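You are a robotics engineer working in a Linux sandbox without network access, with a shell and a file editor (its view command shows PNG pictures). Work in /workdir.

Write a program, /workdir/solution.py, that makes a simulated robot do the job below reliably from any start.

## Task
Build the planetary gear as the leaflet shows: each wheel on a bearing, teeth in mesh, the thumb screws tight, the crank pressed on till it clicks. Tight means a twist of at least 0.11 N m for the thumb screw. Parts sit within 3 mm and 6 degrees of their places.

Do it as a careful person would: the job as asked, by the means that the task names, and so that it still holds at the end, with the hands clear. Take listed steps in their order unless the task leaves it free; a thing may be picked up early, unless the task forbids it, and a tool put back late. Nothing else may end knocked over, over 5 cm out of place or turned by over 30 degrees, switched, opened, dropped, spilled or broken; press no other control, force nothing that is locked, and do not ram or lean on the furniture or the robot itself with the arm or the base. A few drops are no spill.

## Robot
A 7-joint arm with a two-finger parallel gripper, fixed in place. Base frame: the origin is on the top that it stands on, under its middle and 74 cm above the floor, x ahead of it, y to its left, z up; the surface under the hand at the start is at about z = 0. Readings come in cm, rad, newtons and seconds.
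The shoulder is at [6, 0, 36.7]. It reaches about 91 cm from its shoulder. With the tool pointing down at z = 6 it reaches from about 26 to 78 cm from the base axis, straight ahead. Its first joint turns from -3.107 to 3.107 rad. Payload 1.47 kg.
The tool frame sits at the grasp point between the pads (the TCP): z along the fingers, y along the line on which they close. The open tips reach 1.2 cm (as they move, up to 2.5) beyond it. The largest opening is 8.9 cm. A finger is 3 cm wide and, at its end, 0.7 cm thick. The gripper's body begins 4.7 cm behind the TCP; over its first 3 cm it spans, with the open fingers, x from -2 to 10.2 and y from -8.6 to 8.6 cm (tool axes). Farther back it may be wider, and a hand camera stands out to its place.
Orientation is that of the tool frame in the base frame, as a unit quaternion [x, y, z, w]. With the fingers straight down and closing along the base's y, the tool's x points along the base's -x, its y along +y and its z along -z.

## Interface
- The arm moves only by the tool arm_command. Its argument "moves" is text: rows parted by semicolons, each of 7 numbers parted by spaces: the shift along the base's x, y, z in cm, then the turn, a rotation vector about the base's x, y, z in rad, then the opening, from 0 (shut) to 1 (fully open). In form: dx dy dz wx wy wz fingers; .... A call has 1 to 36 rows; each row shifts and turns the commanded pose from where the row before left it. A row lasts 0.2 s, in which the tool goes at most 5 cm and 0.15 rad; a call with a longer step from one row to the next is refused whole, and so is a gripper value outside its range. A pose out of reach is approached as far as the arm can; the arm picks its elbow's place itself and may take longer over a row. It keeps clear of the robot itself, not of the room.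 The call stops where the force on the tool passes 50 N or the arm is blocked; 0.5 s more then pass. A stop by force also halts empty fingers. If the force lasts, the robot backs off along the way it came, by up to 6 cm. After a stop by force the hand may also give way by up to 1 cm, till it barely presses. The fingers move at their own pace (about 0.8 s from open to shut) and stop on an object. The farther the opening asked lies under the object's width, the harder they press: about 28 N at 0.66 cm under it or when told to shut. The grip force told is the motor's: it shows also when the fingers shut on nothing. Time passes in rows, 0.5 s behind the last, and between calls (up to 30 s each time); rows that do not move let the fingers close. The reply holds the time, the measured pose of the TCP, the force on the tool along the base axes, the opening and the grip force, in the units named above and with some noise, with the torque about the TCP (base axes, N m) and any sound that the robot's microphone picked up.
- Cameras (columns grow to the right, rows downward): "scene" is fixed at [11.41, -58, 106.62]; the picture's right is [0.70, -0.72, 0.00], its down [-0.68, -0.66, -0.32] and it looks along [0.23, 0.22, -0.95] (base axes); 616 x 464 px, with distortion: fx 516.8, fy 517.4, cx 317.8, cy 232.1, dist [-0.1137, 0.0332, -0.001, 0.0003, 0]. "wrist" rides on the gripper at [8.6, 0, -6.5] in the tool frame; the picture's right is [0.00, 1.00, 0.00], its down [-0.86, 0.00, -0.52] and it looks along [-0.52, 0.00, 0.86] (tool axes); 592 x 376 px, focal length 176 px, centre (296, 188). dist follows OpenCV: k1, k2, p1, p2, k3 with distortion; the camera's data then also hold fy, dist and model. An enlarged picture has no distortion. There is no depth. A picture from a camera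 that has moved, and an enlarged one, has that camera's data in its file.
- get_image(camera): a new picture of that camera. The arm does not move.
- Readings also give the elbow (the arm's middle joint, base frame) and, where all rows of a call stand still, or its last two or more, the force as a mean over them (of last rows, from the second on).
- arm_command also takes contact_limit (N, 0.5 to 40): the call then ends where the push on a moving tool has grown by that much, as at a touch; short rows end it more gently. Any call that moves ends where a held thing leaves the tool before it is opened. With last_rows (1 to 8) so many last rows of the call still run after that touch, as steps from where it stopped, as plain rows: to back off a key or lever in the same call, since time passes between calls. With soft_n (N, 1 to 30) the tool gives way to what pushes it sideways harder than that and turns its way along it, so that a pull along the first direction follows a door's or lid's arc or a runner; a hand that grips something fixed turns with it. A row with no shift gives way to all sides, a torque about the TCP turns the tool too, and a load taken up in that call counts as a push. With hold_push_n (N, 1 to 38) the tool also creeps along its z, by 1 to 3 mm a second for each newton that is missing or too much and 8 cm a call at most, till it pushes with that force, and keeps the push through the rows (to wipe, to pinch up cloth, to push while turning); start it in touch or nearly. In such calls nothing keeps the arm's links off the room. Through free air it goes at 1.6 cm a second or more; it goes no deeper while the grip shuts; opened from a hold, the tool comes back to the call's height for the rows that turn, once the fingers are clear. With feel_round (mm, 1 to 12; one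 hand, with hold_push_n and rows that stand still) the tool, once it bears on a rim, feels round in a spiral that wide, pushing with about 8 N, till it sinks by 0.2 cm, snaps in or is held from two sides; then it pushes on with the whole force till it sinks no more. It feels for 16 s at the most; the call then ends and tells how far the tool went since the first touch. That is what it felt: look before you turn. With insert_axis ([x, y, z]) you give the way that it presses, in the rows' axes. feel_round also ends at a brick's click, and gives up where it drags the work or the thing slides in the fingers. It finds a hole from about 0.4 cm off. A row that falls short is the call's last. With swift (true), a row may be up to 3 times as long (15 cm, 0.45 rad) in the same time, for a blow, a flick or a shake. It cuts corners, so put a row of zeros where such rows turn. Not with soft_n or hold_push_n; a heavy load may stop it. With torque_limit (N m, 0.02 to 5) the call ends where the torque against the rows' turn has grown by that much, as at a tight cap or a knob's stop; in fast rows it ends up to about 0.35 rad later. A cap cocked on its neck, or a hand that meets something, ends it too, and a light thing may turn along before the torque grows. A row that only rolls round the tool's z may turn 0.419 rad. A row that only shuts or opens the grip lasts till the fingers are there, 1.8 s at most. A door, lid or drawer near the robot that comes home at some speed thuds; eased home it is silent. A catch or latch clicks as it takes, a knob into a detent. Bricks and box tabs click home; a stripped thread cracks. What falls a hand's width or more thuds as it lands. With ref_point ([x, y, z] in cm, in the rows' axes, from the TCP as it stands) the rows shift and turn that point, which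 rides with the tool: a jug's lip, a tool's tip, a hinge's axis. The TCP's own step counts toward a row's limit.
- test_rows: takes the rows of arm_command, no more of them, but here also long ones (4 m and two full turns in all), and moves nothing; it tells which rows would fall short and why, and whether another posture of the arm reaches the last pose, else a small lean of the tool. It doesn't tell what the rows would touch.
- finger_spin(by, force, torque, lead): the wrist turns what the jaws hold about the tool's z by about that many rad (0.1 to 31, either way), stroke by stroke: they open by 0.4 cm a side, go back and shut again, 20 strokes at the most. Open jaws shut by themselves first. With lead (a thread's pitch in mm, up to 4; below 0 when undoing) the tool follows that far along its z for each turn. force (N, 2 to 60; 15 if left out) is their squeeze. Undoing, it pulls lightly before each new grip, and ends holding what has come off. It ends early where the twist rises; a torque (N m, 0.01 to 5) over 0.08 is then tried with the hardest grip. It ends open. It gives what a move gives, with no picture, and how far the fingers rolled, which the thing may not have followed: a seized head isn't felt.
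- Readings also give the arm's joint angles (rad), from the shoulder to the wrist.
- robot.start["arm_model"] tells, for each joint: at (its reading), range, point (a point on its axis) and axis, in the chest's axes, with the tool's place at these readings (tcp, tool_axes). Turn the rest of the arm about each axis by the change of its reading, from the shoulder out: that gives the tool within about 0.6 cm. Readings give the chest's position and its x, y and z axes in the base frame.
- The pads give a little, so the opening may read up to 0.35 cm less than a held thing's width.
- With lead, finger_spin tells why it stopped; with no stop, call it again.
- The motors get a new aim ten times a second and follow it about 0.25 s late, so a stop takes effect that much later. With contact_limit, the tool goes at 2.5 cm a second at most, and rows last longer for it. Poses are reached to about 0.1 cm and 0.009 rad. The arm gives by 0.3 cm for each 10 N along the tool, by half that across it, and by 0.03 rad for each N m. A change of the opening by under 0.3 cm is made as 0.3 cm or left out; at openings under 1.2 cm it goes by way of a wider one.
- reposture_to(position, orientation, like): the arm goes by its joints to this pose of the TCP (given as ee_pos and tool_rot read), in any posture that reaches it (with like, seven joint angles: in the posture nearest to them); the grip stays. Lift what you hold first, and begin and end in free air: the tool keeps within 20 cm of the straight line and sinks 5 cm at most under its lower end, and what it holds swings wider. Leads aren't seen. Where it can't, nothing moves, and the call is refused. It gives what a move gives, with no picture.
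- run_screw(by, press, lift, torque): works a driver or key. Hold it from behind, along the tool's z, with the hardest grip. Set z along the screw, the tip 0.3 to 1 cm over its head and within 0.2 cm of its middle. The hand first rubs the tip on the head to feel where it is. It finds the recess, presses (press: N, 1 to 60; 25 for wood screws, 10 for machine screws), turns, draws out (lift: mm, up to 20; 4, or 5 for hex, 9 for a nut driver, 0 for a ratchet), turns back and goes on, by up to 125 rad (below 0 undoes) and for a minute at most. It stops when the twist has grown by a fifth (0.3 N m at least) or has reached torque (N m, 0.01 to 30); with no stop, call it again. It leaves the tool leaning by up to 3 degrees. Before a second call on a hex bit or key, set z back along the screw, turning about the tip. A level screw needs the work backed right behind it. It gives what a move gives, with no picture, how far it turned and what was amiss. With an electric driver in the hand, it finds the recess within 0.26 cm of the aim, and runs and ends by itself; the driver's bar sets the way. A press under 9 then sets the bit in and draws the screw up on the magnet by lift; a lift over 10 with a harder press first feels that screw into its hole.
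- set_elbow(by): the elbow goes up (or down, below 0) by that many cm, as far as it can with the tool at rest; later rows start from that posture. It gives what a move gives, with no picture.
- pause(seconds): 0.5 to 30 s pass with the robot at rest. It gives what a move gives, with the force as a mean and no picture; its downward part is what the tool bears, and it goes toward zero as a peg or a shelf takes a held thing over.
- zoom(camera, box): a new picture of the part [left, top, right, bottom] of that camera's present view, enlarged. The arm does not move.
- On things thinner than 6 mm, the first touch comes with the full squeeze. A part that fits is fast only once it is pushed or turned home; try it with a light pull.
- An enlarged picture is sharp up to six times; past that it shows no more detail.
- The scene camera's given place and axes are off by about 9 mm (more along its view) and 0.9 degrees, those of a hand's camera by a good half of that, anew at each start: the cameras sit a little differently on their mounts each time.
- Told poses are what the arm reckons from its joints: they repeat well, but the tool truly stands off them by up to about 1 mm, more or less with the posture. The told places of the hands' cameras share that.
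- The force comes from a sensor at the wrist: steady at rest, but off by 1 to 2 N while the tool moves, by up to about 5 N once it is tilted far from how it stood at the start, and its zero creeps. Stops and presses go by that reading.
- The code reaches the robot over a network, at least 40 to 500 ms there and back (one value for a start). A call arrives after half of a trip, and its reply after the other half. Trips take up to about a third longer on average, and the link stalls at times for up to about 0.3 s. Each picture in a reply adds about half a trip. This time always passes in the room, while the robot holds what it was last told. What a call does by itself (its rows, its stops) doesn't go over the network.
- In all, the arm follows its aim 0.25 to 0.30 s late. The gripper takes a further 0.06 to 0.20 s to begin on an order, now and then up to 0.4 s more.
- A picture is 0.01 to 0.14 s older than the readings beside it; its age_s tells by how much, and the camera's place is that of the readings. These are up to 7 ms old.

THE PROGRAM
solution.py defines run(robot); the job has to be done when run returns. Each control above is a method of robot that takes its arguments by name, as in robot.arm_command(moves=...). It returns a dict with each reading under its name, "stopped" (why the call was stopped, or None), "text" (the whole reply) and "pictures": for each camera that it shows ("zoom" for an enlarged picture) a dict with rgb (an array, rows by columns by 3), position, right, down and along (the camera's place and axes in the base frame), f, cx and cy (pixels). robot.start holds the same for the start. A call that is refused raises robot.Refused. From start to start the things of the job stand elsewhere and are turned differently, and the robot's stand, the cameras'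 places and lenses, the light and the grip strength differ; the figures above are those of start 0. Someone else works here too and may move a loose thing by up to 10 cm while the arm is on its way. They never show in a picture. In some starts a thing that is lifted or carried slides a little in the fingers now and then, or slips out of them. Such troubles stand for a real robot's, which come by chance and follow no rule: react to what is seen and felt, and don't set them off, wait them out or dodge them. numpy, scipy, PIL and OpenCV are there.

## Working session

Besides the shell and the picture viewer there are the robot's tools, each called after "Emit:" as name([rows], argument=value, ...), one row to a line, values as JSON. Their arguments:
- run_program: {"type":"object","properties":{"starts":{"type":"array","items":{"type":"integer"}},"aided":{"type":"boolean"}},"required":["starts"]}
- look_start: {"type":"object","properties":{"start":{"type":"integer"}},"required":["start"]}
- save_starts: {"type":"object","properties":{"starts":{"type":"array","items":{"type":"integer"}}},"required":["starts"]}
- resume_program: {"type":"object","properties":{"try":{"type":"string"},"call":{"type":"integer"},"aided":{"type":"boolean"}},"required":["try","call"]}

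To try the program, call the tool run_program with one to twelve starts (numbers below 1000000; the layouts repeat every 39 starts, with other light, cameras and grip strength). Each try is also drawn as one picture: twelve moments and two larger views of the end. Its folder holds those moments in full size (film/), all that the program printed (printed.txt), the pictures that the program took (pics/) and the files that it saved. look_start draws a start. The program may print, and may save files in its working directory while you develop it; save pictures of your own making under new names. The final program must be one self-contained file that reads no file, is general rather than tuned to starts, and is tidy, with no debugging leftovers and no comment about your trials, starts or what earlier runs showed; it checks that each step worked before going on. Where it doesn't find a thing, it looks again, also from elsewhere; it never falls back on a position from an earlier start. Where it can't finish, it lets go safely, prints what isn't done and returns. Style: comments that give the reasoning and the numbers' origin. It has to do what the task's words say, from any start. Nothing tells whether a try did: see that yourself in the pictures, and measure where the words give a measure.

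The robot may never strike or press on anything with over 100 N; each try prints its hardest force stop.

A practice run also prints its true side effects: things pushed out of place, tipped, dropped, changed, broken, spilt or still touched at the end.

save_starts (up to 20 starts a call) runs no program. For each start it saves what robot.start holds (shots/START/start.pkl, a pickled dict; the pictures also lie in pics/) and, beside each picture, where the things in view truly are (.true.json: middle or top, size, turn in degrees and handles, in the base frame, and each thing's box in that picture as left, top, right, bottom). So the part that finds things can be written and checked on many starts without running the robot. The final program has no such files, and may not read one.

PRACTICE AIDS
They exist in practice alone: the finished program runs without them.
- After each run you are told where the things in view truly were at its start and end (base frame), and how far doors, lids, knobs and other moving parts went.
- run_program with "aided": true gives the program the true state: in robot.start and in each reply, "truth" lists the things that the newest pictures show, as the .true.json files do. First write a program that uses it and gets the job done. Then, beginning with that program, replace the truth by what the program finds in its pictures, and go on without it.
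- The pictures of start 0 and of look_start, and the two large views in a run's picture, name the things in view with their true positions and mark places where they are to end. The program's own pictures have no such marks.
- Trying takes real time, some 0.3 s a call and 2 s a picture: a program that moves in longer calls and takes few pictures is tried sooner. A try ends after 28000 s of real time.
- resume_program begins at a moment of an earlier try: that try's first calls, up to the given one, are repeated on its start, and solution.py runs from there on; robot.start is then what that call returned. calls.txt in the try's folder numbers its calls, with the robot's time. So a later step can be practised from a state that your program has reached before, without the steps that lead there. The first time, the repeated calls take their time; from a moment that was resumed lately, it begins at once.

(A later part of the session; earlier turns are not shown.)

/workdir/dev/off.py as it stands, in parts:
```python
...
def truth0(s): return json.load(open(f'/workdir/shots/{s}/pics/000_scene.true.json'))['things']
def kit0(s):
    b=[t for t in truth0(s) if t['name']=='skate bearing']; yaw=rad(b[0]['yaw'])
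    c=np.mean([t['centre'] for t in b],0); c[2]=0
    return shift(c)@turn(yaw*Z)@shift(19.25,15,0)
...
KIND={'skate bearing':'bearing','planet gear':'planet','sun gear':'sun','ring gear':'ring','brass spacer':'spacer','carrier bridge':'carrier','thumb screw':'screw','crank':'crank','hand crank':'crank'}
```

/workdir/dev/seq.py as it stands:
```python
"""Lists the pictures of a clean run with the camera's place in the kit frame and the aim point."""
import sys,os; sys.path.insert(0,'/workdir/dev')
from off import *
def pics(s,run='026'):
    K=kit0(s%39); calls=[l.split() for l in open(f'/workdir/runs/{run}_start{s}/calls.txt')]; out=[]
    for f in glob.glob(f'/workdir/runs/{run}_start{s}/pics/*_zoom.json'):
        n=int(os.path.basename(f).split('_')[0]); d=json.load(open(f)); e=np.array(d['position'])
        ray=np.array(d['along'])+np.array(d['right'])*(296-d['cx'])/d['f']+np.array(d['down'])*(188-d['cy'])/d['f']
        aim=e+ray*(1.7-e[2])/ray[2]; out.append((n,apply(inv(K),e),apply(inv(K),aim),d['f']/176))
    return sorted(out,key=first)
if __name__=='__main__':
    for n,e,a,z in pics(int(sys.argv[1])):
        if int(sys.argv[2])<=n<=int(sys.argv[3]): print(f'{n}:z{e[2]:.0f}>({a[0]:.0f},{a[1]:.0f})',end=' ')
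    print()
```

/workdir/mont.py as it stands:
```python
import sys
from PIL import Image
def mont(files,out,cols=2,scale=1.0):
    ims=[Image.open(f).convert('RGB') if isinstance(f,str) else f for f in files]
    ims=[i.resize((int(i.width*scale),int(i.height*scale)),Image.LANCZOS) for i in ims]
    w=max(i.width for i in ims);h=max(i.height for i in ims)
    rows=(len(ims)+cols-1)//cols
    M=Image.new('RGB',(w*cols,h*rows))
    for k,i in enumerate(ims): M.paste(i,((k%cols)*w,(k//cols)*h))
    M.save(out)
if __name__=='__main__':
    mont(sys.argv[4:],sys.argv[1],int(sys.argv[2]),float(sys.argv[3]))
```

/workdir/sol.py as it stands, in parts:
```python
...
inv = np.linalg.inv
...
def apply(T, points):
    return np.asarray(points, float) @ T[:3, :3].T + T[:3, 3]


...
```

View /workdir/v/a.png

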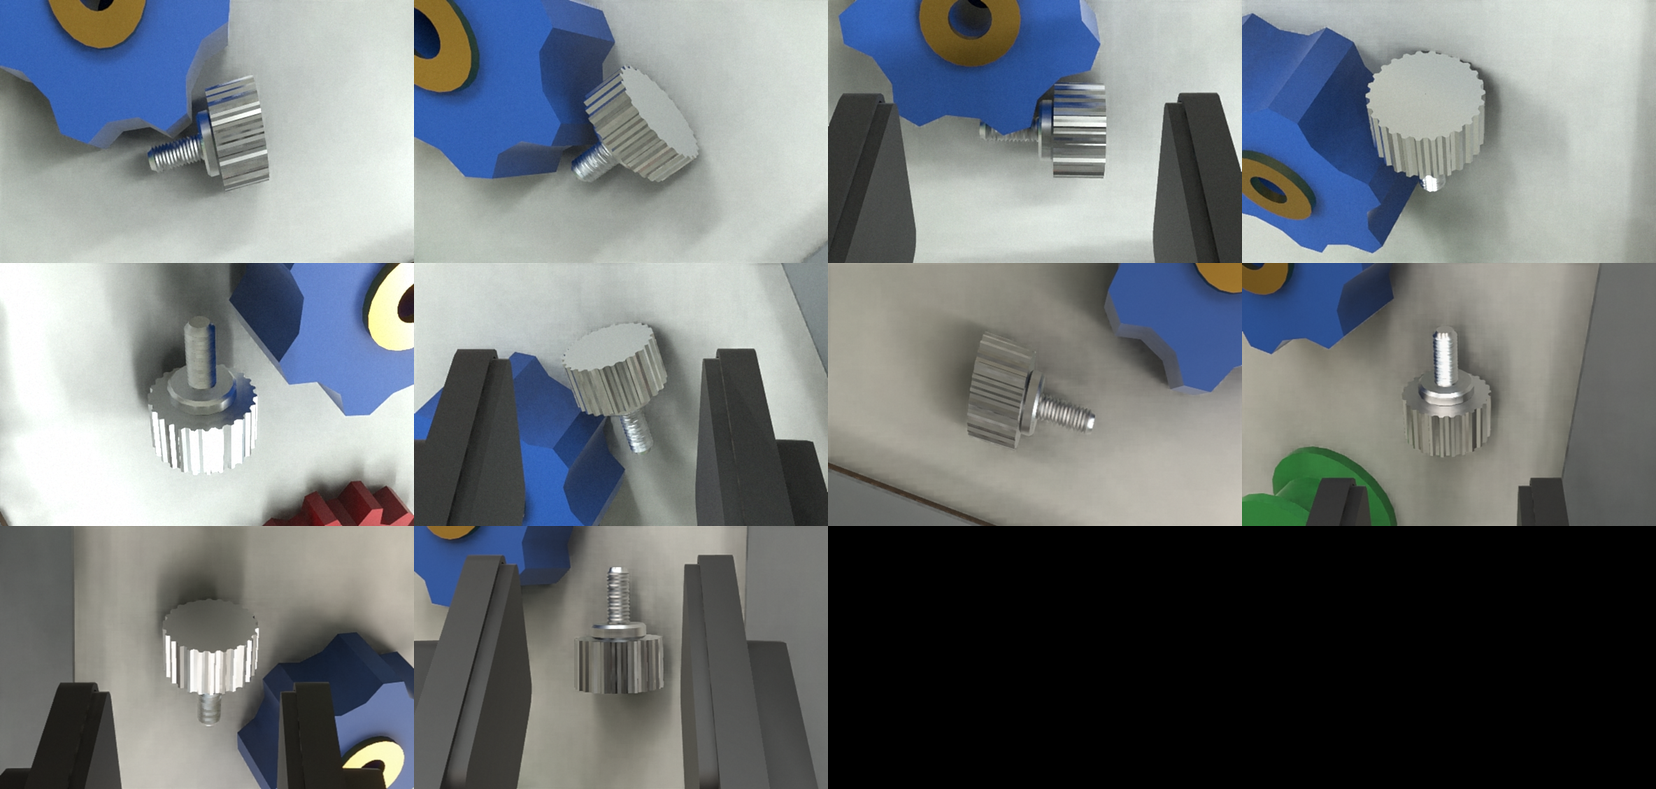

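```bash
cd /workdir && cat src/46_survey.py; python3 - <<'E'
import sys; sys.path.insert(0,'/workdir/dev')
from off import *
for s in (23,28,0,5):
    k=kit0(s); print(s,[(t['name'],apply(inv(k),t['centre']).round(1).tolist(),t.get('size')) for t in truth0(s) if 'centre' in t and t['name'] not in KIND])
E
```

```text
# ---------------------------------------------------------------- finding the loose parts

class Thing:
    """Something loose: a part whose pose has been measured, or as yet only a patch in the survey."""

    def __init__(self, kind, pose, solid=None, merit=1.0):
        self.kind, self.pose, self.merit = kind, pose, merit
        self.measured = solid is None
        self.solid = SOLIDS[kind] if solid is None else solid

    @property
    def points(self):
        return apply(self.pose, np.vstack(self.solid))

    def distance(self, point):
        """How far a point lies outside the thing as seen from above; negative within it."""
        hull = cv2.convexHull(self.points[:, :2].astype(np.float32))
        return -cv2.pointPolygonTest(hull, (float(point[0]), float(point[1])), True)

    @property
    def middle(self):
        points = self.points
        return (points.min(0) + points.max(0)) / 2


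# One enlarged picture of a tile resolves 0.7 mm, a third of the pitch of a screw's knurl.
TILES = [(x, x + 16, y, y + 22) for y, xs in ((-25, (-37, -21, -5, 11, 27)), (-3, (27, 11, -5, -21, -37)))
         for x in xs]
# The table beyond those, where a dropped part may roll to.
OUTER_TILES = [(x, x + 16, y, y + 22) for x in (-53, 43) for y in (-25, -3)]
# Area of a part seen from above in cm2, and the greatest height that it may reach.
PATCHES = {"planet": (9.5, 3.2), "spacer": (1.8, 3.1), "sun": (13, 7.6), "ring": (42, 3.2),
           "carrier": (22, 2.2), "crank": (10, 3.6)}

# Built parts that show in the colour of another kind too.
ALIKE = {"planet": {"planet", "spacer"}, "spacer": {"spacer", "planet", "carrier", "sun"},
         "carrier": {"carrier", "spacer"}}


def disc(radius):
    return cv2.getStructuringElement(cv2.MORPH_ELLIPSE, (2 * int(radius) + 1,) * 2)


def saturation(rgb):
    return 1 - (rgb.min(-1) + 10) / (rgb.max(-1) + 10)


class Survey:
    """Maps of the table, in the kit frame, of the parts' colours and of fine grey detail."""

    BOX, CELL, LEVEL = (-53, 59, -25, 19), 1 / 16, 1.6

    def __init__(self, kit):
        self.kit = kit
        self.grid = plane_grid(self.BOX, self.LEVEL, self.CELL)
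        self.maps = {name: np.zeros(self.grid.shape[:2], np.float32)
                     for name in (*PATCHES, "stripes", "seal")}
        self.foot = np.full(self.grid.shape[1], LEAFLET_FOOT[0])   # y of the leaflets' lower edge

    def furniture(self, view):
        """Where the picture shows the mat's own fittings and edges, or the robot's stand."""
        pieces = edges_of(MAT, 0, MAT_TOP) + [block(LABEL, MAT_TOP, MAT_TOP), block(RACK, MAT_TOP, 1.15),
                                              block((-50, 55, -35, TABLE_EDGE), 0, 0)]
        pieces += [cylinder(RACK_BOSS, MAT_TOP, RACK_TOP, at) for at in RACK_SOCKETS]
        pieces += PEGS
        mask = silhouette(view, self.kit, pieces)
        stand = box_points(*STAND, 3)
        stand = stand[(stand - view.eye) @ view.camera[:3, 2] > 3]
        return mask | silhouette(view, np.eye(4), [stand]) if len(stand) > 2 else mask

    def add(self, tile, view, base, built):
        """Enters a tile, leaving out the base plate's edges and pins and the parts built on it."""
        box = np.array(tile) + [-2, 2, -2, 2]
        flat = functools.partial(view.from_above, frame=self.kit, box=box, z=self.LEVEL, cell=self.CELL)
        gear = silhouette(view, base, edges_of(PLATE, MAT_TOP, PLATE_TOP) + SOLIDS["base"][1:])
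        parts = [(part.kind, silhouette(view, base @ part.pose, part.solid)) for part in built]
        light, known = flat(view.light)
        margin = int(2 / self.CELL)
        column, row = ((np.array(tile[::2]) - self.BOX[::2]) / self.CELL).astype(int)
        columns = slice(column, column + known.shape[1] - 2 * margin)
        if tile[3] > LEAFLET_FOOT[0]:
            self.foot[columns] = self.first_line(view, tile)
        on_leaflet = plane_grid(box, 0, self.CELL)[..., 1] - np.pad(self.foot[columns], margin, "edge")
        known &= on_leaflet < 0.5

        def clear_of(*masks):
            return known & (cv2.dilate(flat(sum(masks, 0 * gear))[0], disc(0.3 / self.CELL)) == 0)

        layers = {kind: flat(colourfulness(view.rgb, kind))[0]
                  * clear_of(*(mask for other, mask in parts if other in ALIKE.get(kind, {kind})))
                  for kind in PATCHES}
        built_on = list(map(second, parts))
        free = clear_of(gear, self.furniture(view), saturation(view.rgb) > 0.3, *built_on) & (on_leaflet < -0.9)
        layers["stripes"] = knurl(light, 1 / self.CELL, free.astype(np.float32)) * clear_of(*built_on)
        layers["seal"] = seal(light, 1 / self.CELL) * clear_of(*built_on)
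        for name, layer in layers.items():
            layer = layer[margin:-margin, margin:-margin]
            self.maps[name][row:row + len(layer), columns] = layer

    def first_line(self, view, tile):
        """For each column of a tile, the y at which the bare table behind the mat ends at a line
        that is longer than any small part. The leaflets stand up to 10 degrees askew."""
        box, half = (tile[0] - 3, tile[1] + 3, LEAFLET_FOOT[0] - 1, LEAFLET_FOOT[1]), int(3 / self.CELL)
        rgb, known = view.from_above(view.rgb, self.kit, box, 0, self.CELL)
        steps = abs(np.gradient(cv2.GaussianBlur(log_light(rgb), (0, 0), 1.2), axis=0))
        steps *= cv2.dilate(saturation(rgb), disc(0.5 / self.CELL)) < 0.4   # a leaflet's margin is white
        marked = cv2.dilate(((steps > 0.012) | ~known).astype(np.float32), np.ones((3, 1)))
        lined = np.zeros(known.shape, bool)
        for rise in np.arange(-0.18, 0.19, 0.03) * half:
            line = np.zeros((2 * half + 1,) * 2, np.float32)
            cv2.line(line, (0, int(half - rise)), (2 * half, int(half + rise)), 1)
            lined |= cv2.filter2D(marked, -1, line / line.sum()) > 0.8
        lined[-1] = True
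        return np.maximum(box[2] + self.CELL * lined.argmax(0)[half:-half], LEAFLET_FOOT[0])

    def leaflet_foot(self, x):
        """The foot at each x; the leaflets' corners and leaning sides count for what is beside them."""
        columns = self.grid[0, ::4, 0]
        return (self.foot[::4] + 1.5 * np.maximum(abs(x[:, None] - columns) - 3, 0)).min(1)

    def patch(self, kind, outline, height, merit):
        middle = outline.mean(0) * [1, 1, 0]
        if middle[0] > MAT[1] + 4.5 or middle[1] > MAT[3] + 3:
            # The sheets behind the mat and the row of spares beside it have like colours.
            merit, height = 0.2 * min(merit, 1), min(height, 3.0)
        elif kind == "crank":   # its black knob may stick out to either side
            outline = (outline[:, None] + polar(2.8, angles(8))).reshape(-1, 3)
        return Thing(kind, self.kit @ shift(middle), [prism(outline - middle, 0, height)], merit)

    def things(self):
        found = []
        for kind, (area, height) in PATCHES.items():
            mask = cv2.morphologyEx((self.maps[kind] > 0.33).astype(np.uint8), cv2.MORPH_CLOSE, disc(2))
            count, labels, stats, _ = cv2.connectedComponentsWithStats(mask)
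            for label in range(1, count):
                share = stats[label, cv2.CC_STAT_AREA] * self.CELL ** 2 / area
                if (share > 0.3 or share * area > 3) and (kind != "spacer" or share < 2.7):
                    points = self.grid[labels == label].astype(np.float32)
                    hull = points[cv2.convexHull(points[:, :2].copy(), returnPoints=False).ravel()]
                    found.append(self.patch(kind, hull, height, min(share, 1 / share)))
        bearings = self.peaks("bearing", "seal", 0.57)
        return found + bearings + self.peaks("screw", "stripes", 0.021, bearings)

    def peaks(self, kind, name, least, taken=()):
        """Patches of a steel part where a map is highest, apart from each other and those taken."""
        score, found = self.maps[name], []
        peaks = np.argwhere((score == cv2.dilate(score, np.ones((15, 15)))) & (score > least))
        patches = [self.patch(kind, self.grid[at] + polar(1.25, angles(12)), 2.8, score[at] / least)
                   for at in map(tuple, peaks)]
        for patch in sorted(patches, key=lambda patch: -patch.merit):
            if all(norm((patch.pose - other.pose)[:2, 3]) > 1.8 for other in (*found, *taken)):
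                found.append(patch)
        return found[:12]

    def glints(self, kind, near):
        """Whatever else glints on the table, the nearest first: a steel part that has fallen and
        lies askew or close to something shows only faintly."""
        faint = [patch for patch in self.peaks(kind, "stripes", 0.01) if patch.merit > 0.3]
        return sorted(faint, key=lambda patch: norm((patch.middle - apply(self.kit, near))[:2]))


def knurl(light, scale, free=1.0):
    """How densely light and dark lines lie side by side; a lone edge gives little."""
    lines = cv2.GaussianBlur(light, (0, 0), 0.03 * scale) - cv2.GaussianBlur(light, (0, 0), 0.1 * scale)
    return cv2.GaussianBlur(np.minimum(abs(lines), 0.06) * free, (0, 0), 0.45 * scale)


def seal(light, scale):
    """Likeness to the face of a bearing: a dark seal between two steel rings."""
    radius = norm(plane_grid((-1.1, 1.11, -1.1, 1.11), 0, 1 / scale), axis=-1)
    dark = (radius > SEAL[0]) & (radius < SEAL[1])
    steel = (radius > 0.4) & (radius < 1.08) & ~dark
    area = (dark | steel).astype(np.float32)
    pattern = (steel / steel.sum() - dark / dark.sum()).astype(np.float32)
    mean, square = (cv2.filter2D(image, -1, area / area.sum()) for image in (light, light ** 2))
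    return cv2.filter2D(light, -1, pattern) / (2 * np.sqrt(np.maximum(square - mean ** 2, 0)) + 0.05)


23 []
28 []
0 []
5 []
```

```bash
cd /workdir && export OMP_NUM_THREADS=1 OPENBLAS_NUM_THREADS=1; (timeout 270 python3 dev/fake2.py "[8,11,23,21]" > v/d1.txt 2>&1 &) ; timeout 270 python3 dev/fake2.py "[(54,43.5,-2.2,0),16,(86,43.5,-2.2,0),31]" > v/d2.txt 2>&1; sleep 5; cut -c1-260 v/d1.txt v/d2.txt
```

```text
8 t 1631 calls 916 pics 151 38 (be,86,3) (be,89,3) (be,50,1) (be,49,1) (pl,55,2) (pl,55,1) (pl,52,1) (su,50,1) (ri,79,5) (sp,32,2) (sp,42,2) (sp,29,2) (ca,36,0) (sc,254,3) (sc,256,2) (sc,264,3) (cr,113,4)
11 t 1528 calls 865 pics 139 32 (be,87,3) (be,91,3) (be,54,1) (be,55,1) (pl,59,1) (pl,50,1) (pl,49,1) (su,49,1) (ri,71,3) (sp,33,2) (sp,30,2) (sp,31,2) (ca,31,0) (sc,237,1) (sc,257,2) (sc,224,1) (cr,85,2)
23 t 1547 calls 872 pics 141 33 (be,89,3) (be,85,3) (be,48,1) (be,51,1) (pl,49,1) (pl,49,1) (pl,48,0) (su,49,1) (ri,45,1) (sp,32,2) (sp,32,2) (sp,35,2) (ca,31,0) (sc,262,3) (sc,258,3) (sc,227,1) (cr,122,7)
21 t 1567 calls 887 pics 143 30 (be,82,3) (be,86,3) (be,48,1) (be,48,1) (pl,50,1) (pl,50,1) (pl,54,1) (su,49,1) (ri,42,1) (sp,35,2) (sp,60,3) (sp,29,2) (ca,37,0) (sc,259,5) (sc,259,2) (sc,263,3) (cr,85,1)
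(43.5, -2.2, 0) 54 t 1706 calls 954 pics 167 37 (be,87,3) (be,92,3) (be,50,1) (be,47,1) (pl,116,11) (pl,64,8) (pl,93,5) (su,49,1) (ri,146,41) (sp,33,2) (sp,31,2) (sp,33,2) (ca,34,0) (sc,258,2) (sc,232,1) (sc,225,1) (cr,79,2)
16 t 1698 calls 962 pics 159 34 (be,92,3) (be,90,3) (be,49,1) (be,50,1) (pl,81,1) (pl,49,1) (pl,51,0) (su,50,1) (ri,42,1) (sp,99,30) (sp,31,2) (sp,56,3) (ca,58,1) (sc,235,1) (sc,257,3) (sc,254,2) (cr,118,5)
(43.5, -2.2, 0) 86 t 1738 calls 973 pics 169 37 (be,89,3) (be,89,3) (be,50,1) (be,47,1) (pl,115,9) (pl,63,8) (pl,93,4) (su,49,1) (ri,111,18) (sp,36,2) (sp,32,2) (sp,29,2) (ca,30,0) (sc,264,3) (sc,264,2) (sc,256,2) (cr,81,2)
```

```bash
cd /workdir && cat final.py; cat dev/a1.py; cat dev/hooks.py | head -60
```

```text
"""Writes solution.py: the sources without the development notes."""
import glob, re, ast
s = "".join(open(f).read() for f in sorted(glob.glob("/workdir/src/*.py")))
s = s.replace("def note(*items):\n    pass\n\n\n", "")
s = re.sub(r"^ +note\(.*\)\n", "", s, flags=re.M)
assert "note(" not in s
tree = ast.parse(s)
open("/workdir/solution.py", "w").write(s)
# unused names
words = re.findall(r"[A-Za-z_][A-Za-z_0-9]*", re.sub(r"#.*", "", s))
import collections
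c = collections.Counter(words)
for node in ast.walk(tree):
    if isinstance(node, (ast.FunctionDef, ast.ClassDef)) and c[node.name] < 2:
        print("unused def", node.name)
    if isinstance(node, ast.FunctionDef):
        stores = {n.id for n in ast.walk(node) if isinstance(n, ast.Name) and isinstance(n.ctx, ast.Store)}
        loads = {n.id for n in ast.walk(node) if isinstance(n, ast.Name) and isinstance(n.ctx, ast.Load)}
        args = {a.arg for a in node.args.args}
        for name in (stores | args) - loads - {"_", "self"}:
            print("unused local", node.name, name)
for node in tree.body:
    if isinstance(node, ast.Assign):
        for n in ast.walk(node):
            if isinstance(n, ast.Name) and isinstance(n.ctx, ast.Store) and c[n.id] < 2:
                print("unused const", n.id)
print(len(s.splitlines()), "lines")
class Dev(Builder):
    def planets_heading(s):
        return Builder.planets_heading(s) if any(p.kind=='planet' for p in s.built) else 0.
    def do(s,step):
        i=[x is step for x in STEPS].index(True); save(s,str(i)); Builder.do(s,step)
        if i in(3,7,8,12,15,16): shot(s,f'after{i}',apply(s.base,(0,0,5)),7)
        print(i,round(SPY.t),end='; ')
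def run(robot):
    w=begin(robot,Dev); n=which(); print('start',n); CAP[0]=CAPS
    try:
        w.find_kit(); w.survey(TILES)
        for i in SUBSETS.get(n,range(17)): w.do(STEPS[i])
        print('DONE')
        if n not in SUBSETS:
            v=w.picture_of(apply(w.base,polar(7.5,angles(12),4.0)),22); Image.fromarray(v.picture['rgb']).save('final.png')
    except Exception as e:
        print('END',repr(e),traceback.format_exc()[-700:] if not isinstance(e,(Trouble,Timeout)) else '')
    CAP[0]=1e9; w.withdraw()
CAPS=3000
SUBSETS={}
# ---- development only
import pickle, time, sys, os, traceback
from PIL import Image
np.set_printoptions(suppress=True,precision=2,linewidth=200)
USUAL={'stopped','text','t','ee_pos','tool_rot','contact_force','mean force','wrist_torque','opening','gripper_force','joint angles','elbow',"joints allow a turn about the tool's z of",'chest position','chest axes','pictures','truth'}
CAP=[1e9]
class Timeout(Exception): pass
class Spy:
    def __init__(s,robot): s._r=robot; s.start=robot.start; s.Refused=robot.Refused; s.n=0; s.truth=robot.start.get('truth'); s.log=open('log.txt','w'); s.t=0
    def __getattr__(s,k):
        f=getattr(s._r,k)
        def g(**a):
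            if s.t>CAP[0]: CAP[0]=1e9; raise Timeout()
            s.n+=1; r=f(**a)
            if r.get('truth'): s.truth=r['truth']
            if 'ee_pos' in r:
                s.t=r['t']; m=a.get('moves',''); extra={i:j for i,j in r.items() if i not in USUAL and not i.startswith('stopped')}
                tail=r['text'].split(']]')[-1].strip().replace('\n',' | ').replace('the force on the tool changed by as much as was asked','touch').split('; the commanded')[0]
                s.log.write(f"{s.n} {k[:7]} {m.count(';')+1} {dict((i,j) for i,j in a.items() if i not in('moves','like','position','orientation')) or ''} t{r['t']} {r['ee_pos']} F{r['contact_force']} T{r['wrist_torque']} o{r['opening']} g{r['gripper_force']} q{np.round(r['joint angles'],1).tolist()} {tail} {extra or ''}\n".replace(', ',' '))
            else: s.log.write(f"{s.n} {k}\n")
            s.log.flush(); return r
        return g
SPY=None; W=None; LAST=[None]
def six(T): return np.r_[T[:3,3],rotvec(T)]
def say(*a):
    SPY.log.write('# '+' '.join(str(np.round(x,2)) if isinstance(x,(float,np.ndarray)) else str(x) for x in a)+'\n'); SPY.log.flush()
def draw(name,view,pts):
    im=cv2.resize(view.picture['rgb'],None,fx=2,fy=2,interpolation=cv2.INTER_CUBIC)
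    for u in np.clip(view.project(pts),-9,5e3)*2-.5: cv2.circle(im,(int(round(u[0])),int(round(u[1]))),1,(255,0,255),-1)
    Image.fromarray(im).save(name+'.jpg',quality=88)
def curve(kind,view,pose): return apply(pose,(seal_curves(view,pose) if kind=='bearing' else outline(view,pose,SHAPES[kind],0,spacing=8))[0])
def note(what,*a):
    if SPY is None: return
    n=SPY.n
    if what=='examine':
        say(what,n,a[0],float(a[1]),'merit',float(a[3].merit),(inv(W.kit)@(a[3].pose if a[2] is None else a[2]))[:3,3],*(() if a[2] is None else ('tilt',np.degrees(slant(a[2])))))
        if all(a[4]): dump(f'ex{n}',dict(kind=a[0],thing=tdump(a[3]),views=[vdump(v) for v in a[4]],pose=a[2],kit=W.kit,base=W.base,built=[tdump(t) for t in W.built]))
        if a[2] is not None: draw(f'ex{n}',a[4][0],curve(a[0],a[4][0],a[2]))
    elif what=='fit':
        kind,g,pose,old,pivot,view=a; say('fit',n,kind,float(g),six(inv(pivot)@pose@inv(old)@pivot))
        dump(f'fit{n}',dict(kind=kind,pose=pose,old=old,pivot=pivot,view=vdump(view),tool=W.arm.pose,opening=W.arm.opening,kit=W.kit)); draw(f'fit{n}',view,curve(kind,view,pose))
    elif what=='locate':
        say(what,n,a[0][:3],round(a[0][3],3),float(a[1])); view=a[2]; T=level(W.base,a[0])
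        dump(f'loc{n}',dict(view=vdump(view),kit=W.base,x=a[0],tool=W.arm.pose,opening=W.arm.opening,held=tdump(W.held),built=[tdump(t) for t in W.built[1:]]))
        draw(f'loc{n}',view,apply(T,np.vstack([c[2](view,T)[0] for c in a[3]])))
    elif what=='head':
        say(what,n,float(a[0]),(inv(W.base)@a[1])[:3,3]-(inv(W.base)@a[2])[:3,3]*[1,1,0]); dump(f'head{n}',dict(view=vdump(a[3]),pose=a[1],old=a[2],tool=W.arm.pose,opening=W.arm.opening)); draw(f'head{n}',a[3],apply(a[1],head_curves(a[3],a[1])[0]))
    elif what=='teeth': say(what,n,a[0],a[1]); dump(f'teeth{n}',dict(view=vdump(a[2]),base=W.base)); Image.fromarray(a[2].picture['rgb']).save(f'teeth{n}.png')
    elif what=='gear': a[0] and dump(f'gear{n}',dict(views=[vdump(v) for v in a[0]],base=W.base,built=[tdump(t) for t in W.built]))
    elif what=='picked': say(what,a[0],a[1],six(a[2]@inv(a[3])))
    elif what=='plan': say(what,a[0],a[1],a[2] and ('cost',round(float(a[2].grasp.cost),2),'open',round(a[2].opening,2),'z.up',round(float(a[2].grasp.pose[:3,2]@a[2].grasp.up),2),'cam',round(float(a[2].grasp.pose[:3,0]@a[2].grasp.up),2)))
    elif what=='survey': say(what,len(a[0]),[(t.kind[:3],*np.round(apply(inv(W.kit),t.middle)[:2]).astype(int).tolist(),round(float(t.merit),1)) for t in a[1] if t.merit>.25])
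    elif what=='built': say('BUILT',a[0].kind,'t',SPY.t,'base',(inv(W.kit)@W.base)[:3,3],round(heading((inv(W.kit)@W.base)[:3,0]),3))
    else: say(what,*a)
def dump(name,obj): pickle.dump(obj,open(name+'.pkl','wb'))
def vdump(v): return dict(picture=v.picture,mount=np.r_[(inv(v.told)@v.camera)[:3,3],rotvec(inv(v.told)@v.camera)],gains=v.gains)
def tdump(t): return None if t is None else dict(t.__dict__)
def tload(d):
    if d is None: return None
    t=object.__new__(Thing); t.__dict__.update(d); return t
```

```bash
cd /workdir && for d in 021_start8 021_start11; do echo == $d; grep -nE "^# (plan|picked|fit|TROUBLE|BUILT|confirm).*ring|left the tool" runs/$d/log.txt | cut -c1-190 | head -22; done; python3 dev/seq.py 22 380 900 | fold -w 200 | head -16
```

```text
== 021_start8
65:# plan bearing direct None
66:# plan bearing grasp standing ('cost', 1.05, 'open', 3.4, 'z.up', -0.94, 'cam', -0.34)
71:# fit 65 bearing 0.8 [-0.01  0.01  0.   -0.   -0.    0.  ]
75:# picked bearing 2.16 [ 0.05  0.    0.01 -0.   -0.    0.  ]
81:# fit 72 bearing 0.88 [ 0.01 -0.05  0.01  0.   -0.01  0.01]
82:# fit 72 bearing 0.79 [ 0.   -0.05 -0.    0.   -0.    0.01]
94:# plan bearing direct ('cost', 0.0, 'open', 3.4, 'z.up', -1.0, 'cam', 0.0)
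99:# fit 86 bearing 1.0 [-0.04  0.    0.    0.    0.    0.  ]
103:# picked bearing 2.16 [ 0.05  0.    0.11 -0.   -0.   -0.01]
108:# fit 92 bearing 0.77 [ 0.04  0.    0.03 -0.   -0.   -0.  ]
109:# fit 92 bearing 0.77 [ 0.02  0.    0.05 -0.    0.   -0.  ]
163:# BUILT bearing t 229.8 base [ 0.01 -0.01  0.02] 0.0
171:# plan bearing direct ('cost', 0.0, 'open', 3.4, 'z.up', -1.0, 'cam', 0.0)
178:# fit 137 bearing 0.98 [-0.02 -0.02 -0.   -0.    0.   -0.  ]
183:# picked bearing 2.2 [-0.    0.   -0.07 -0.   -0.    0.  ]
208:# plan bearing direct None
209:# plan bearing grasp standing ('cost', 0.6, 'open', 3.4, 'z.up', -0.98, 'cam', -0.2)
216:# fit 166 bearing 1.0 [ 0.03  0.   -0.   -0.    0.   -0.  ]
220:# picked bearing 2.2 [ 0.04 -0.    0.03  0.    0.    0.  ]
226:# fit 173 bearing 0.82 [ 0.06  0.03  0.02  0.   -0.   -0.  ]
227:# fit 173 bearing 0.81 [ 0.03  0.03  0.04  0.   -0.   -0.  ]
239:# plan bearing direct ('cost', 0.0, 'open', 3.4, 'z.up', -1.0, 'cam', 0.0)
== 021_start11
73:# plan bearing direct ('cost', 0.0, 'open', 3.4, 'z.up', -1.0, 'cam', 0.0)
78:# fit 71 bearing 1.0 [0.01 0.07 0.   0.   0.   0.  ]
82:# picked bearing 2.15 [ 0.02  0.    0.02 -0.    0.   -0.  ]
116:# plan bearing direct ('cost', 0.0, 'open', 3.4, 'z.up', -1.0, 'cam', 0.0)
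123:# fit 109 bearing 1.0 [-0.    0.03 -0.    0.    0.   -0.  ]
127:# picked bearing 2.15 [-0.05  0.   -0.    0.    0.    0.  ]
132:# fit 115 bearing 0.76 [-0.   -0.    0.06 -0.   -0.02 -0.  ]
133:# fit 115 bearing 0.78 [-0.   -0.    0.06 -0.   -0.   -0.  ]
186:# BUILT bearing t 258.1 base [-0.01  0.   -0.  ] 0.0
204:# plan bearing direct ('cost', 0.8, 'open', 3.4, 'z.up', -1.0, 'cam', 0.0)
211:# fit 167 bearing 0.96 [ 0.01  0.02  0.   -0.    0.   -0.  ]
215:# picked bearing 2.15 [ 0.03 -0.   -0.   -0.    0.    0.  ]
220:# fit 173 bearing 0.8 [ 0.02  0.03  0.02  0.    0.   -0.  ]
221:# fit 173 bearing 0.8 [ 0.01  0.03  0.02  0.    0.   -0.  ]
307:# TROUBLE the bearing did not find its seat
313:# fit 234 bearing 0.83 [ 0.03 -0.04  0.1   0.   -0.01  0.  ]
314:# fit 234 bearing 0.83 [ 0.01 -0.04  0.11  0.   -0.    0.  ]
329:# plan bearing direct None
330:# plan bearing grasp standing ('cost', 0.6, 'open', 3.4, 'z.up', -0.98, 'cam', -0.2)
337:# fit 253 bearing 0.99 [ 0.07 -0.06 -0.   -0.   -0.    0.  ]
341:# picked bearing 2.18 [-0.03 -0.   -0.04  0.01  0.    0.01]
347:# fit 260 bearing 0.93 [ 0.08  0.01 -0.08 -0.   -0.02 -0.  ]
384:z19>(-3,-5) 385:z19>(-1,-0) 395:z16>(-0,0) 408:z18>(-27,-8) 411:z16>(-27,-8) 415:z17>(-7,-20) 417:z17>(-7,-20) 423:z10>(-6,-21) 429:z19>(-13,-2) 430:z19>(1,1) 443:z16>(1,1) 457:z18>(-27,-8) 461:z1
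6>(-27,-8) 464:z17>(32,1) 466:z17>(32,1) 470:z9>(-16,6) 478:z8>(-21,3) 492:z17>(-27,-8) 495:z16>(-27,-8) 502:z11>(-15,1) 512:z28>(-30,-12) 514:z28>(-12,-13) 516:z28>(-15,8) 518:z28>(-30,9) 523:z18>(-2
6,-9) 526:z17>(-26,-9) 528:z24>(-18,-1) 530:z24>(-18,-1) 535:z11>(-14,2) 544:z11>(-17,-3) 552:z18>(-26,-9) 555:z17>(-26,-9) 561:z11>(-14,-3) 567:z28>(-30,-12) 569:z28>(-12,-13) 571:z28>(-15,8) 573:z28
>(-30,9) 577:z18>(-26,-9) 580:z16>(-26,-9) 582:z24>(-18,-4) 584:z24>(-18,-4) 590:z11>(-15,-4) 597:z11>(-17,-4) 607:z17>(-27,-8) 610:z16>(-27,-8) 614:z11>(-14,-5) 622:z10>(-17,-4) 632:z18>(-27,-8) 635:
z16>(-27,-8) 641:z11>(-14,-5) 649:z11>(-17,-4) 659:z17>(-27,-8) 662:z16>(-27,-8) 668:z11>(-14,-5) 675:z10>(-17,-4) 686:z18>(-27,-8) 689:z16>(-27,-8) 695:z11>(-14,-5) 703:z10>(-17,-4) 714:z18>(-27,-8) 
717:z16>(-27,-8) 723:z11>(-14,-5) 728:z28>(-30,-12) 730:z28>(-12,-13) 732:z28>(-15,8) 734:z28>(-30,9) 738:z18>(-26,-9) 742:z17>(-26,-9) 744:z24>(-17,-7) 746:z24>(-17,-7) 751:z11>(-15,-6) 758:z11>(-18,
0) 768:z18>(-27,-8) 771:z16>(-27,-8) 778:z11>(-15,1) 785:z10>(-17,3) 795:z17>(-27,-8) 798:z16>(-27,-8) 804:z11>(-15,5) 812:z11>(-17,-1) 822:z18>(-27,-8) 825:z16>(-27,-8) 831:z11>(-15,1) 838:z10>(-17,3
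) 849:z18>(-27,-8) 852:z16>(-27,-8) 858:z11>(-15,5) 866:z10>(-17,-1) 876:z18>(-27,-8) 879:z16>(-27,-8) 886:z11>(-15,1) 893:z11>(-17,3) 
```

```bash
cd /workdir && for d in 021_start8 021_start11; do echo == $d; grep -nE "^# (plan|picked|TROUBLE|BUILT|confirm) (the )?ring|^# fit [0-9]+ ring|left the tool" runs/$d/log.txt | cut -c1-130 | head -16; done; python3 mont.py v/a.png 4 0.7 runs/026_start22/pics/{408,470,478,502,535,544,561,597}_zoom.png
```

```text
== 021_start8
1101:# plan ring direct None
1102:# plan ring grasp standing ('cost', 1.65, 'open', 2.82, 'z.up', -0.85, 'cam', -0.52)
1107:# fit 776 ring 0.85 [-0.   -0.11  0.    0.   -0.   -0.  ]
1111:# picked ring 1.43 [-0.05  0.    0.02  0.    0.    0.  ]
1117:# fit 783 ring 0.84 [ 0.19  0.04  0.15  0.    0.01 -0.05]
1118:# fit 783 ring 0.85 [-0.    0.06  0.13  0.    0.01 -0.08]
1131:# plan ring direct ('cost', 0.4, 'open', 2.82, 'z.up', -1.0, 'cam', 0.0)
1136:# fit 798 ring 0.88 [-0.03 -0.06 -0.    0.   -0.   -0.02]
1140:# picked ring 1.52 [ 0.07  0.    0.02 -0.   -0.    0.01]
1145:# fit 804 ring 0.99 [ 0.02  0.04 -0.08  0.   -0.   -0.  ]
1146:# fit 804 ring 1.0 [ 0.03  0.05 -0.09  0.   -0.   -0.  ]
1162:# fit 815 ring 0.98 [-0.02 -0.   -0.06 -0.   -0.   -0.  ]
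1163:# confirm ring 0.98 0.07
1164:# BUILT ring t 1499.4 base [-0.02  0.01  0.06] -0.0
== 021_start11
1082:# plan ring direct None
1083:# plan ring grasp standing ('cost', 1.65, 'open', 2.82, 'z.up', -0.85, 'cam', -0.52)
1087:# fit 773 ring 0.85 [-0.07 -0.12  0.    0.   -0.    0.  ]
1091:# picked ring 1.44 [ 0.03  0.    0.03 -0.   -0.   -0.  ]
1097:# fit 780 ring 0.71 [ 0.2  -0.02  0.05 -0.    0.02 -0.05]
1098:# fit 780 ring 0.69 [-0.04 -0.04  0.04 -0.    0.02 -0.09]
1109:# plan ring direct ('cost', 0.4, 'open', 2.82, 'z.up', -1.0, 'cam', 0.0)
1113:# fit 792 ring 0.92 [-0.   -0.02 -0.    0.   -0.   -0.04]
1117:# picked ring 1.56 [ 0.01  0.   -0.02  0.   -0.    0.  ]
1152:# plan ring direct None
1153:# plan ring grasp standing ('cost', 1.65, 'open', 2.82, 'z.up', -0.85, 'cam', -0.52)
1158:# fit 828 ring 0.9 [-0.15  0.03  0.    0.   -0.    0.02]
1163:# picked ring 1.44 [ 0.09  0.   -0.03  0.01 -0.   -0.01]
1169:# fit 836 ring 0.84 [ 0.18  0.05  0.2  -0.01 -0.    0.04]
1170:# fit 836 ring 0.88 [-0.06  0.08  0.16 -0.01  0.    0.08]
1181:# plan ring direct ('cost', 0.4, 'open', 2.82, 'z.up', -1.0, 'cam', 0.0)
```

View /workdir/v/a.png

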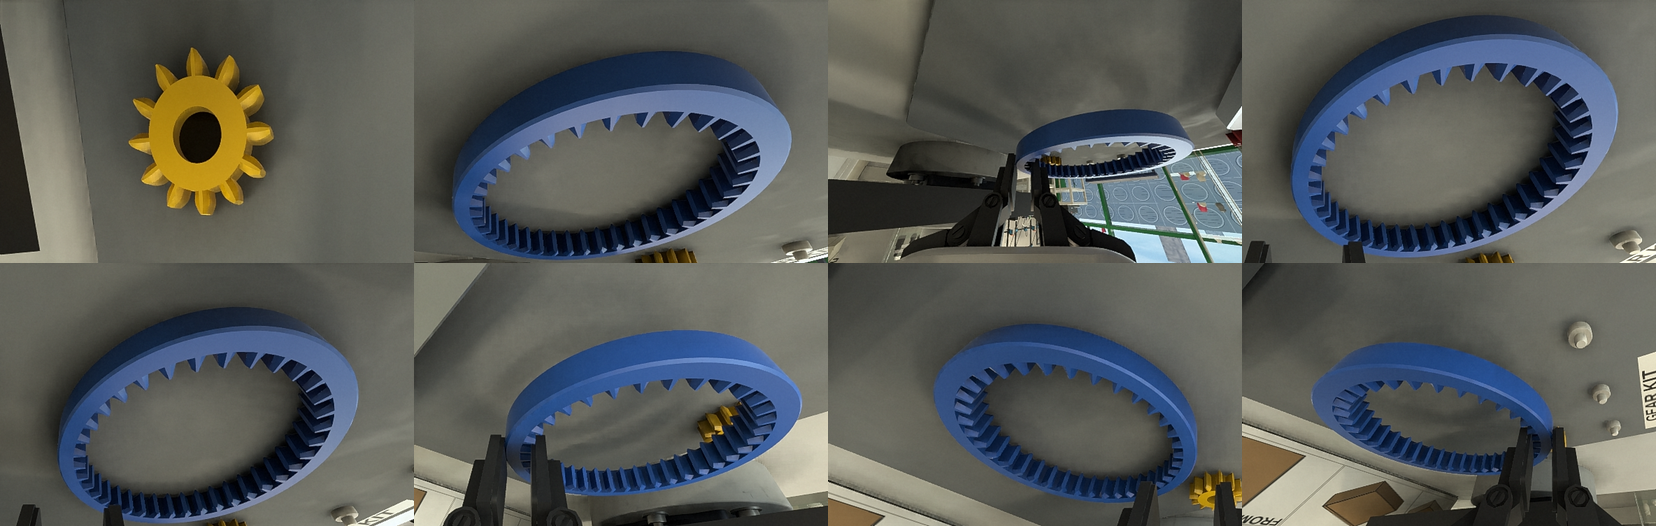

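```bash
cd /workdir && python3 final.py && awk 'length>120' solution.py | wc -l && python3 -m py_compile solution.py && cp solution.py final_v027.py && rm -rf src_v027 && cp -r src src_v027 && diff final_v026.py final_v027.py | grep -c '^[<>]'; stat -c '%y %n' runs/026_start{20,21,22,23,31}/printed.txt runs/025_start*/printed.txt
```

```text
unused local standing grasp
2630 lines
0
21
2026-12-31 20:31:22.587722227 +0000 runs/026_start20/printed.txt
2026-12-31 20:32:30.923724725 +0000 runs/026_start21/printed.txt
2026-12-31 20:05:30.596410895 +0000 runs/026_start22/printed.txt
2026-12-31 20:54:16.764616182 +0000 runs/026_start23/printed.txt
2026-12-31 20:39:12.388023867 +0000 runs/026_start31/printed.txt
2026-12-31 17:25:15.740946126 +0000 runs/025_start15/printed.txt
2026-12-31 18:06:29.419404499 +0000 runs/025_start2/printed.txt
```

Emit:
run_program(starts=[61])

```text
start 61: the program ran to its end; ended at 2244 s after 1299 calls; force stops 0; side effects: none; picture: runs/028_start61/film.png
truly, at the start (base frame, cm): skate bearing middle [16.0, -17.2, 1.8], turned 0.0 degrees; skate bearing middle [21.5, -17.2, 1.8], turned 0.0 degrees; skate bearing middle [27.0, -17.2, 1.8], turned 0.0 degrees; skate bearing middle [32.5, -17.2, 1.8], turned 0.0 degrees; planet gear middle [16.7, -10.2, 1.5], turned 0.0 degrees; brass spacer middle [59.4, -13.2, 1.9], turned 12.0 degrees; planet gear middle [37.1, -22.9, 1.3], turned 103.0 degrees; brass spacer middle [75.9, -2.1, 0.6], turned -93.0 degrees; planet gear middle [38.4, 10.5, 1.5], turned -91.0 degrees; brass spacer middle [73.5, -7.3, 1.9], turned 127.0 degrees; sun gear middle [40.0, -16.7, 4.1], turned 0.0 degrees; ring gear middle [24.0, 1.8, 1.6], turned 0.0 degrees; carrier bridge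 middle [62.0, 2.2, 1.2], turned 0.0 degrees; thumb screw middle [69.3, -1.0, 1.7], turned -56.0 degrees; thumb screw middle [64.9, 8.6, 1.7], turned -176.0 degrees; thumb screw middle [58.5, -4.5, 1.7], turned -63.0 degrees
truly, at the end (base frame, cm): planet gear middle [40.0, -3.9, 3.7], turned 29.0 degrees; brass spacer middle [40.0, -3.9, 4.8], turned 21.0 degrees; planet gear middle [46.2, -4.0, 3.7], turned 148.0 degrees; brass spacer middle [46.2, -4.0, 4.8], turned -151.0 degrees; planet gear middle [43.3, 1.5, 3.7], turned -33.0 degrees; brass spacer middle [43.2, 1.5, 4.8], turned 84.0 degrees; sun gear middle [43.2, -2.2, 6.3], turned 14.0 degrees; ring gear middle [43.2, -2.2, 3.8], turned -26.0 degrees; carrier bridge middle [43.2, -1.2, 6.3], turned -1.0 degrees; thumb screw middle [46.2, -4.0, 6.8], turned 2.0 degrees; thumb screw middle [40.0, -3.9, 6.8], turned -72.0 degrees; thumb screw middle [43.2, 1.5, 6.8], turned 34.0 degrees; hand crank middle [45.6, -2.2, 10.4], turned -2.0 degrees; gear base middle [43.1, -2.1, 3.7], turned -1.0 degrees; gear kit board middle [43.5, -5.7, 1.0], turned 0.0 degrees; gear leaflet middle [69.3, 29.6, 13.3], turned 2.0 degrees
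carrier: a move was stopped: stopped in row 3: the held thing left the tool; the commanded pose is now the measured one
The planetary gear is built.
```

```bash
cd /workdir && cmp solution.py final_v027.py && echo "solution.py = v027"; ls runs | tail -3; cat runs/028_start61/printed.txt; ls runs/028_start61/film; cmp runs/028_start61/solution.py final_v027.py && echo same-as-run
```

```text
solution.py = v027
026_start30
026_start31
028_start61
carrier: a move was stopped: stopped in row 3: the held thing left the tool; the commanded pose is now the measured one
The planetary gear is built.
00_0s.png
01_53s.png
02_134s.png
03_215s.png
04_333s.png
05_511s.png
06_782s.png
07_965s.png
08_1188s.png
09_1469s.png
10_2004s.png
11_2244s.png
same-as-run
```

View /workdir/runs/028_start61/film.png

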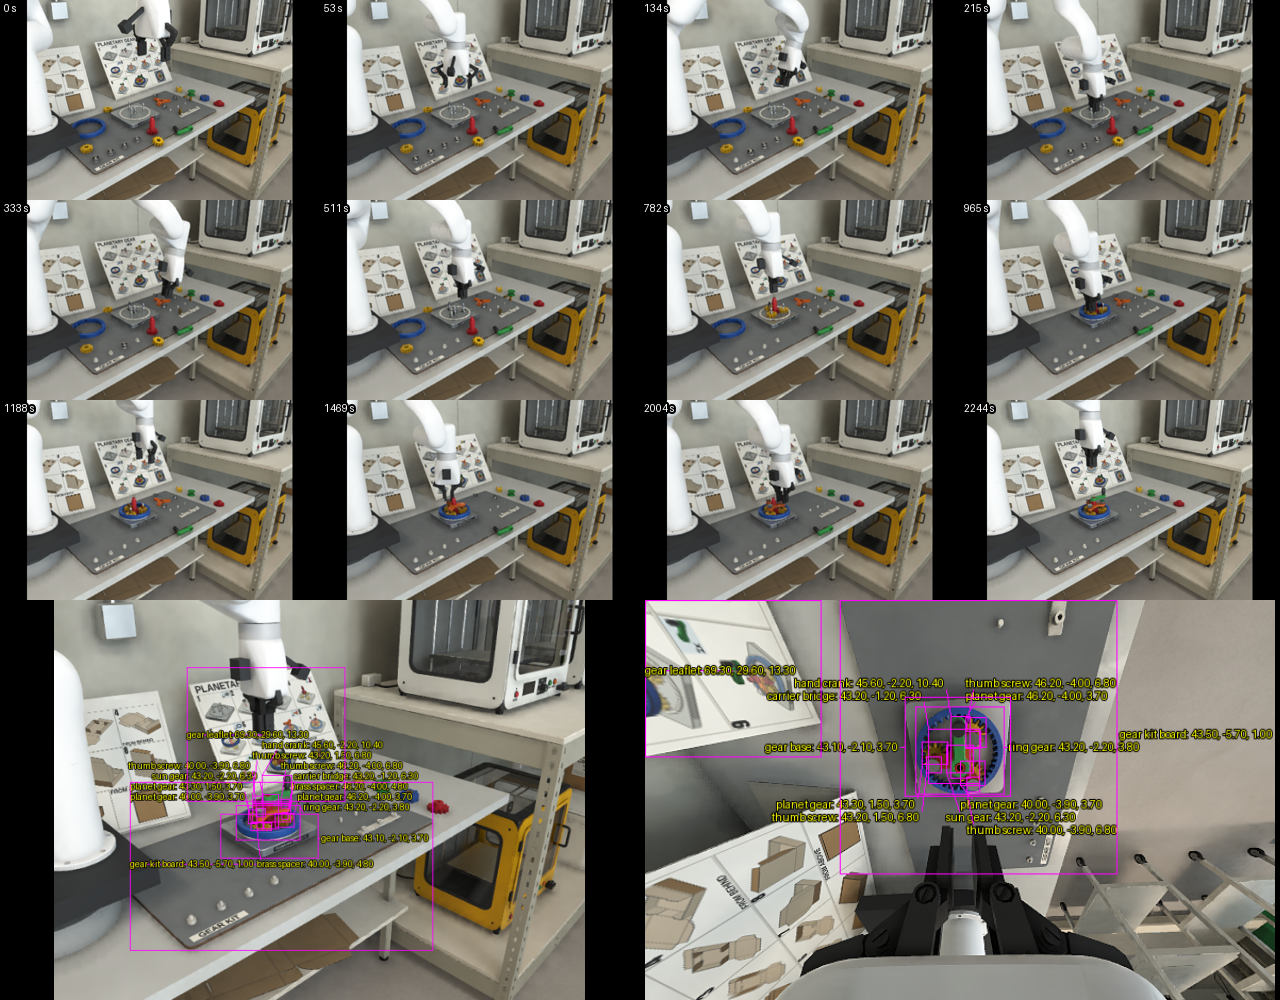

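```bash
cd /workdir && stat -c '%y %n' runs/028_start61/printed.txt; ls runs | sed 's/.*start//' | sort -n | uniq | tr '\n' ' '; echo; python3 -c "print([(n, n%39) for n in (125,128,133,129,122)])"; df -h /workdir | tail -1
```

```text
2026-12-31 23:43:22.767899123 +0000 runs/028_start61/printed.txt
0 1 2 3 4 5 6 7 8 9 10 11 12 13 14 15 16 17 18 19 20 21 22 23 24 25 26 27 28 29 30 31 39 42 43 45 47 48 49 51 55 56 57 61 84 
[(125, 8), (128, 11), (133, 16), (129, 12), (122, 5)]
/dev/vda        252G   14G   68G  18% /
```

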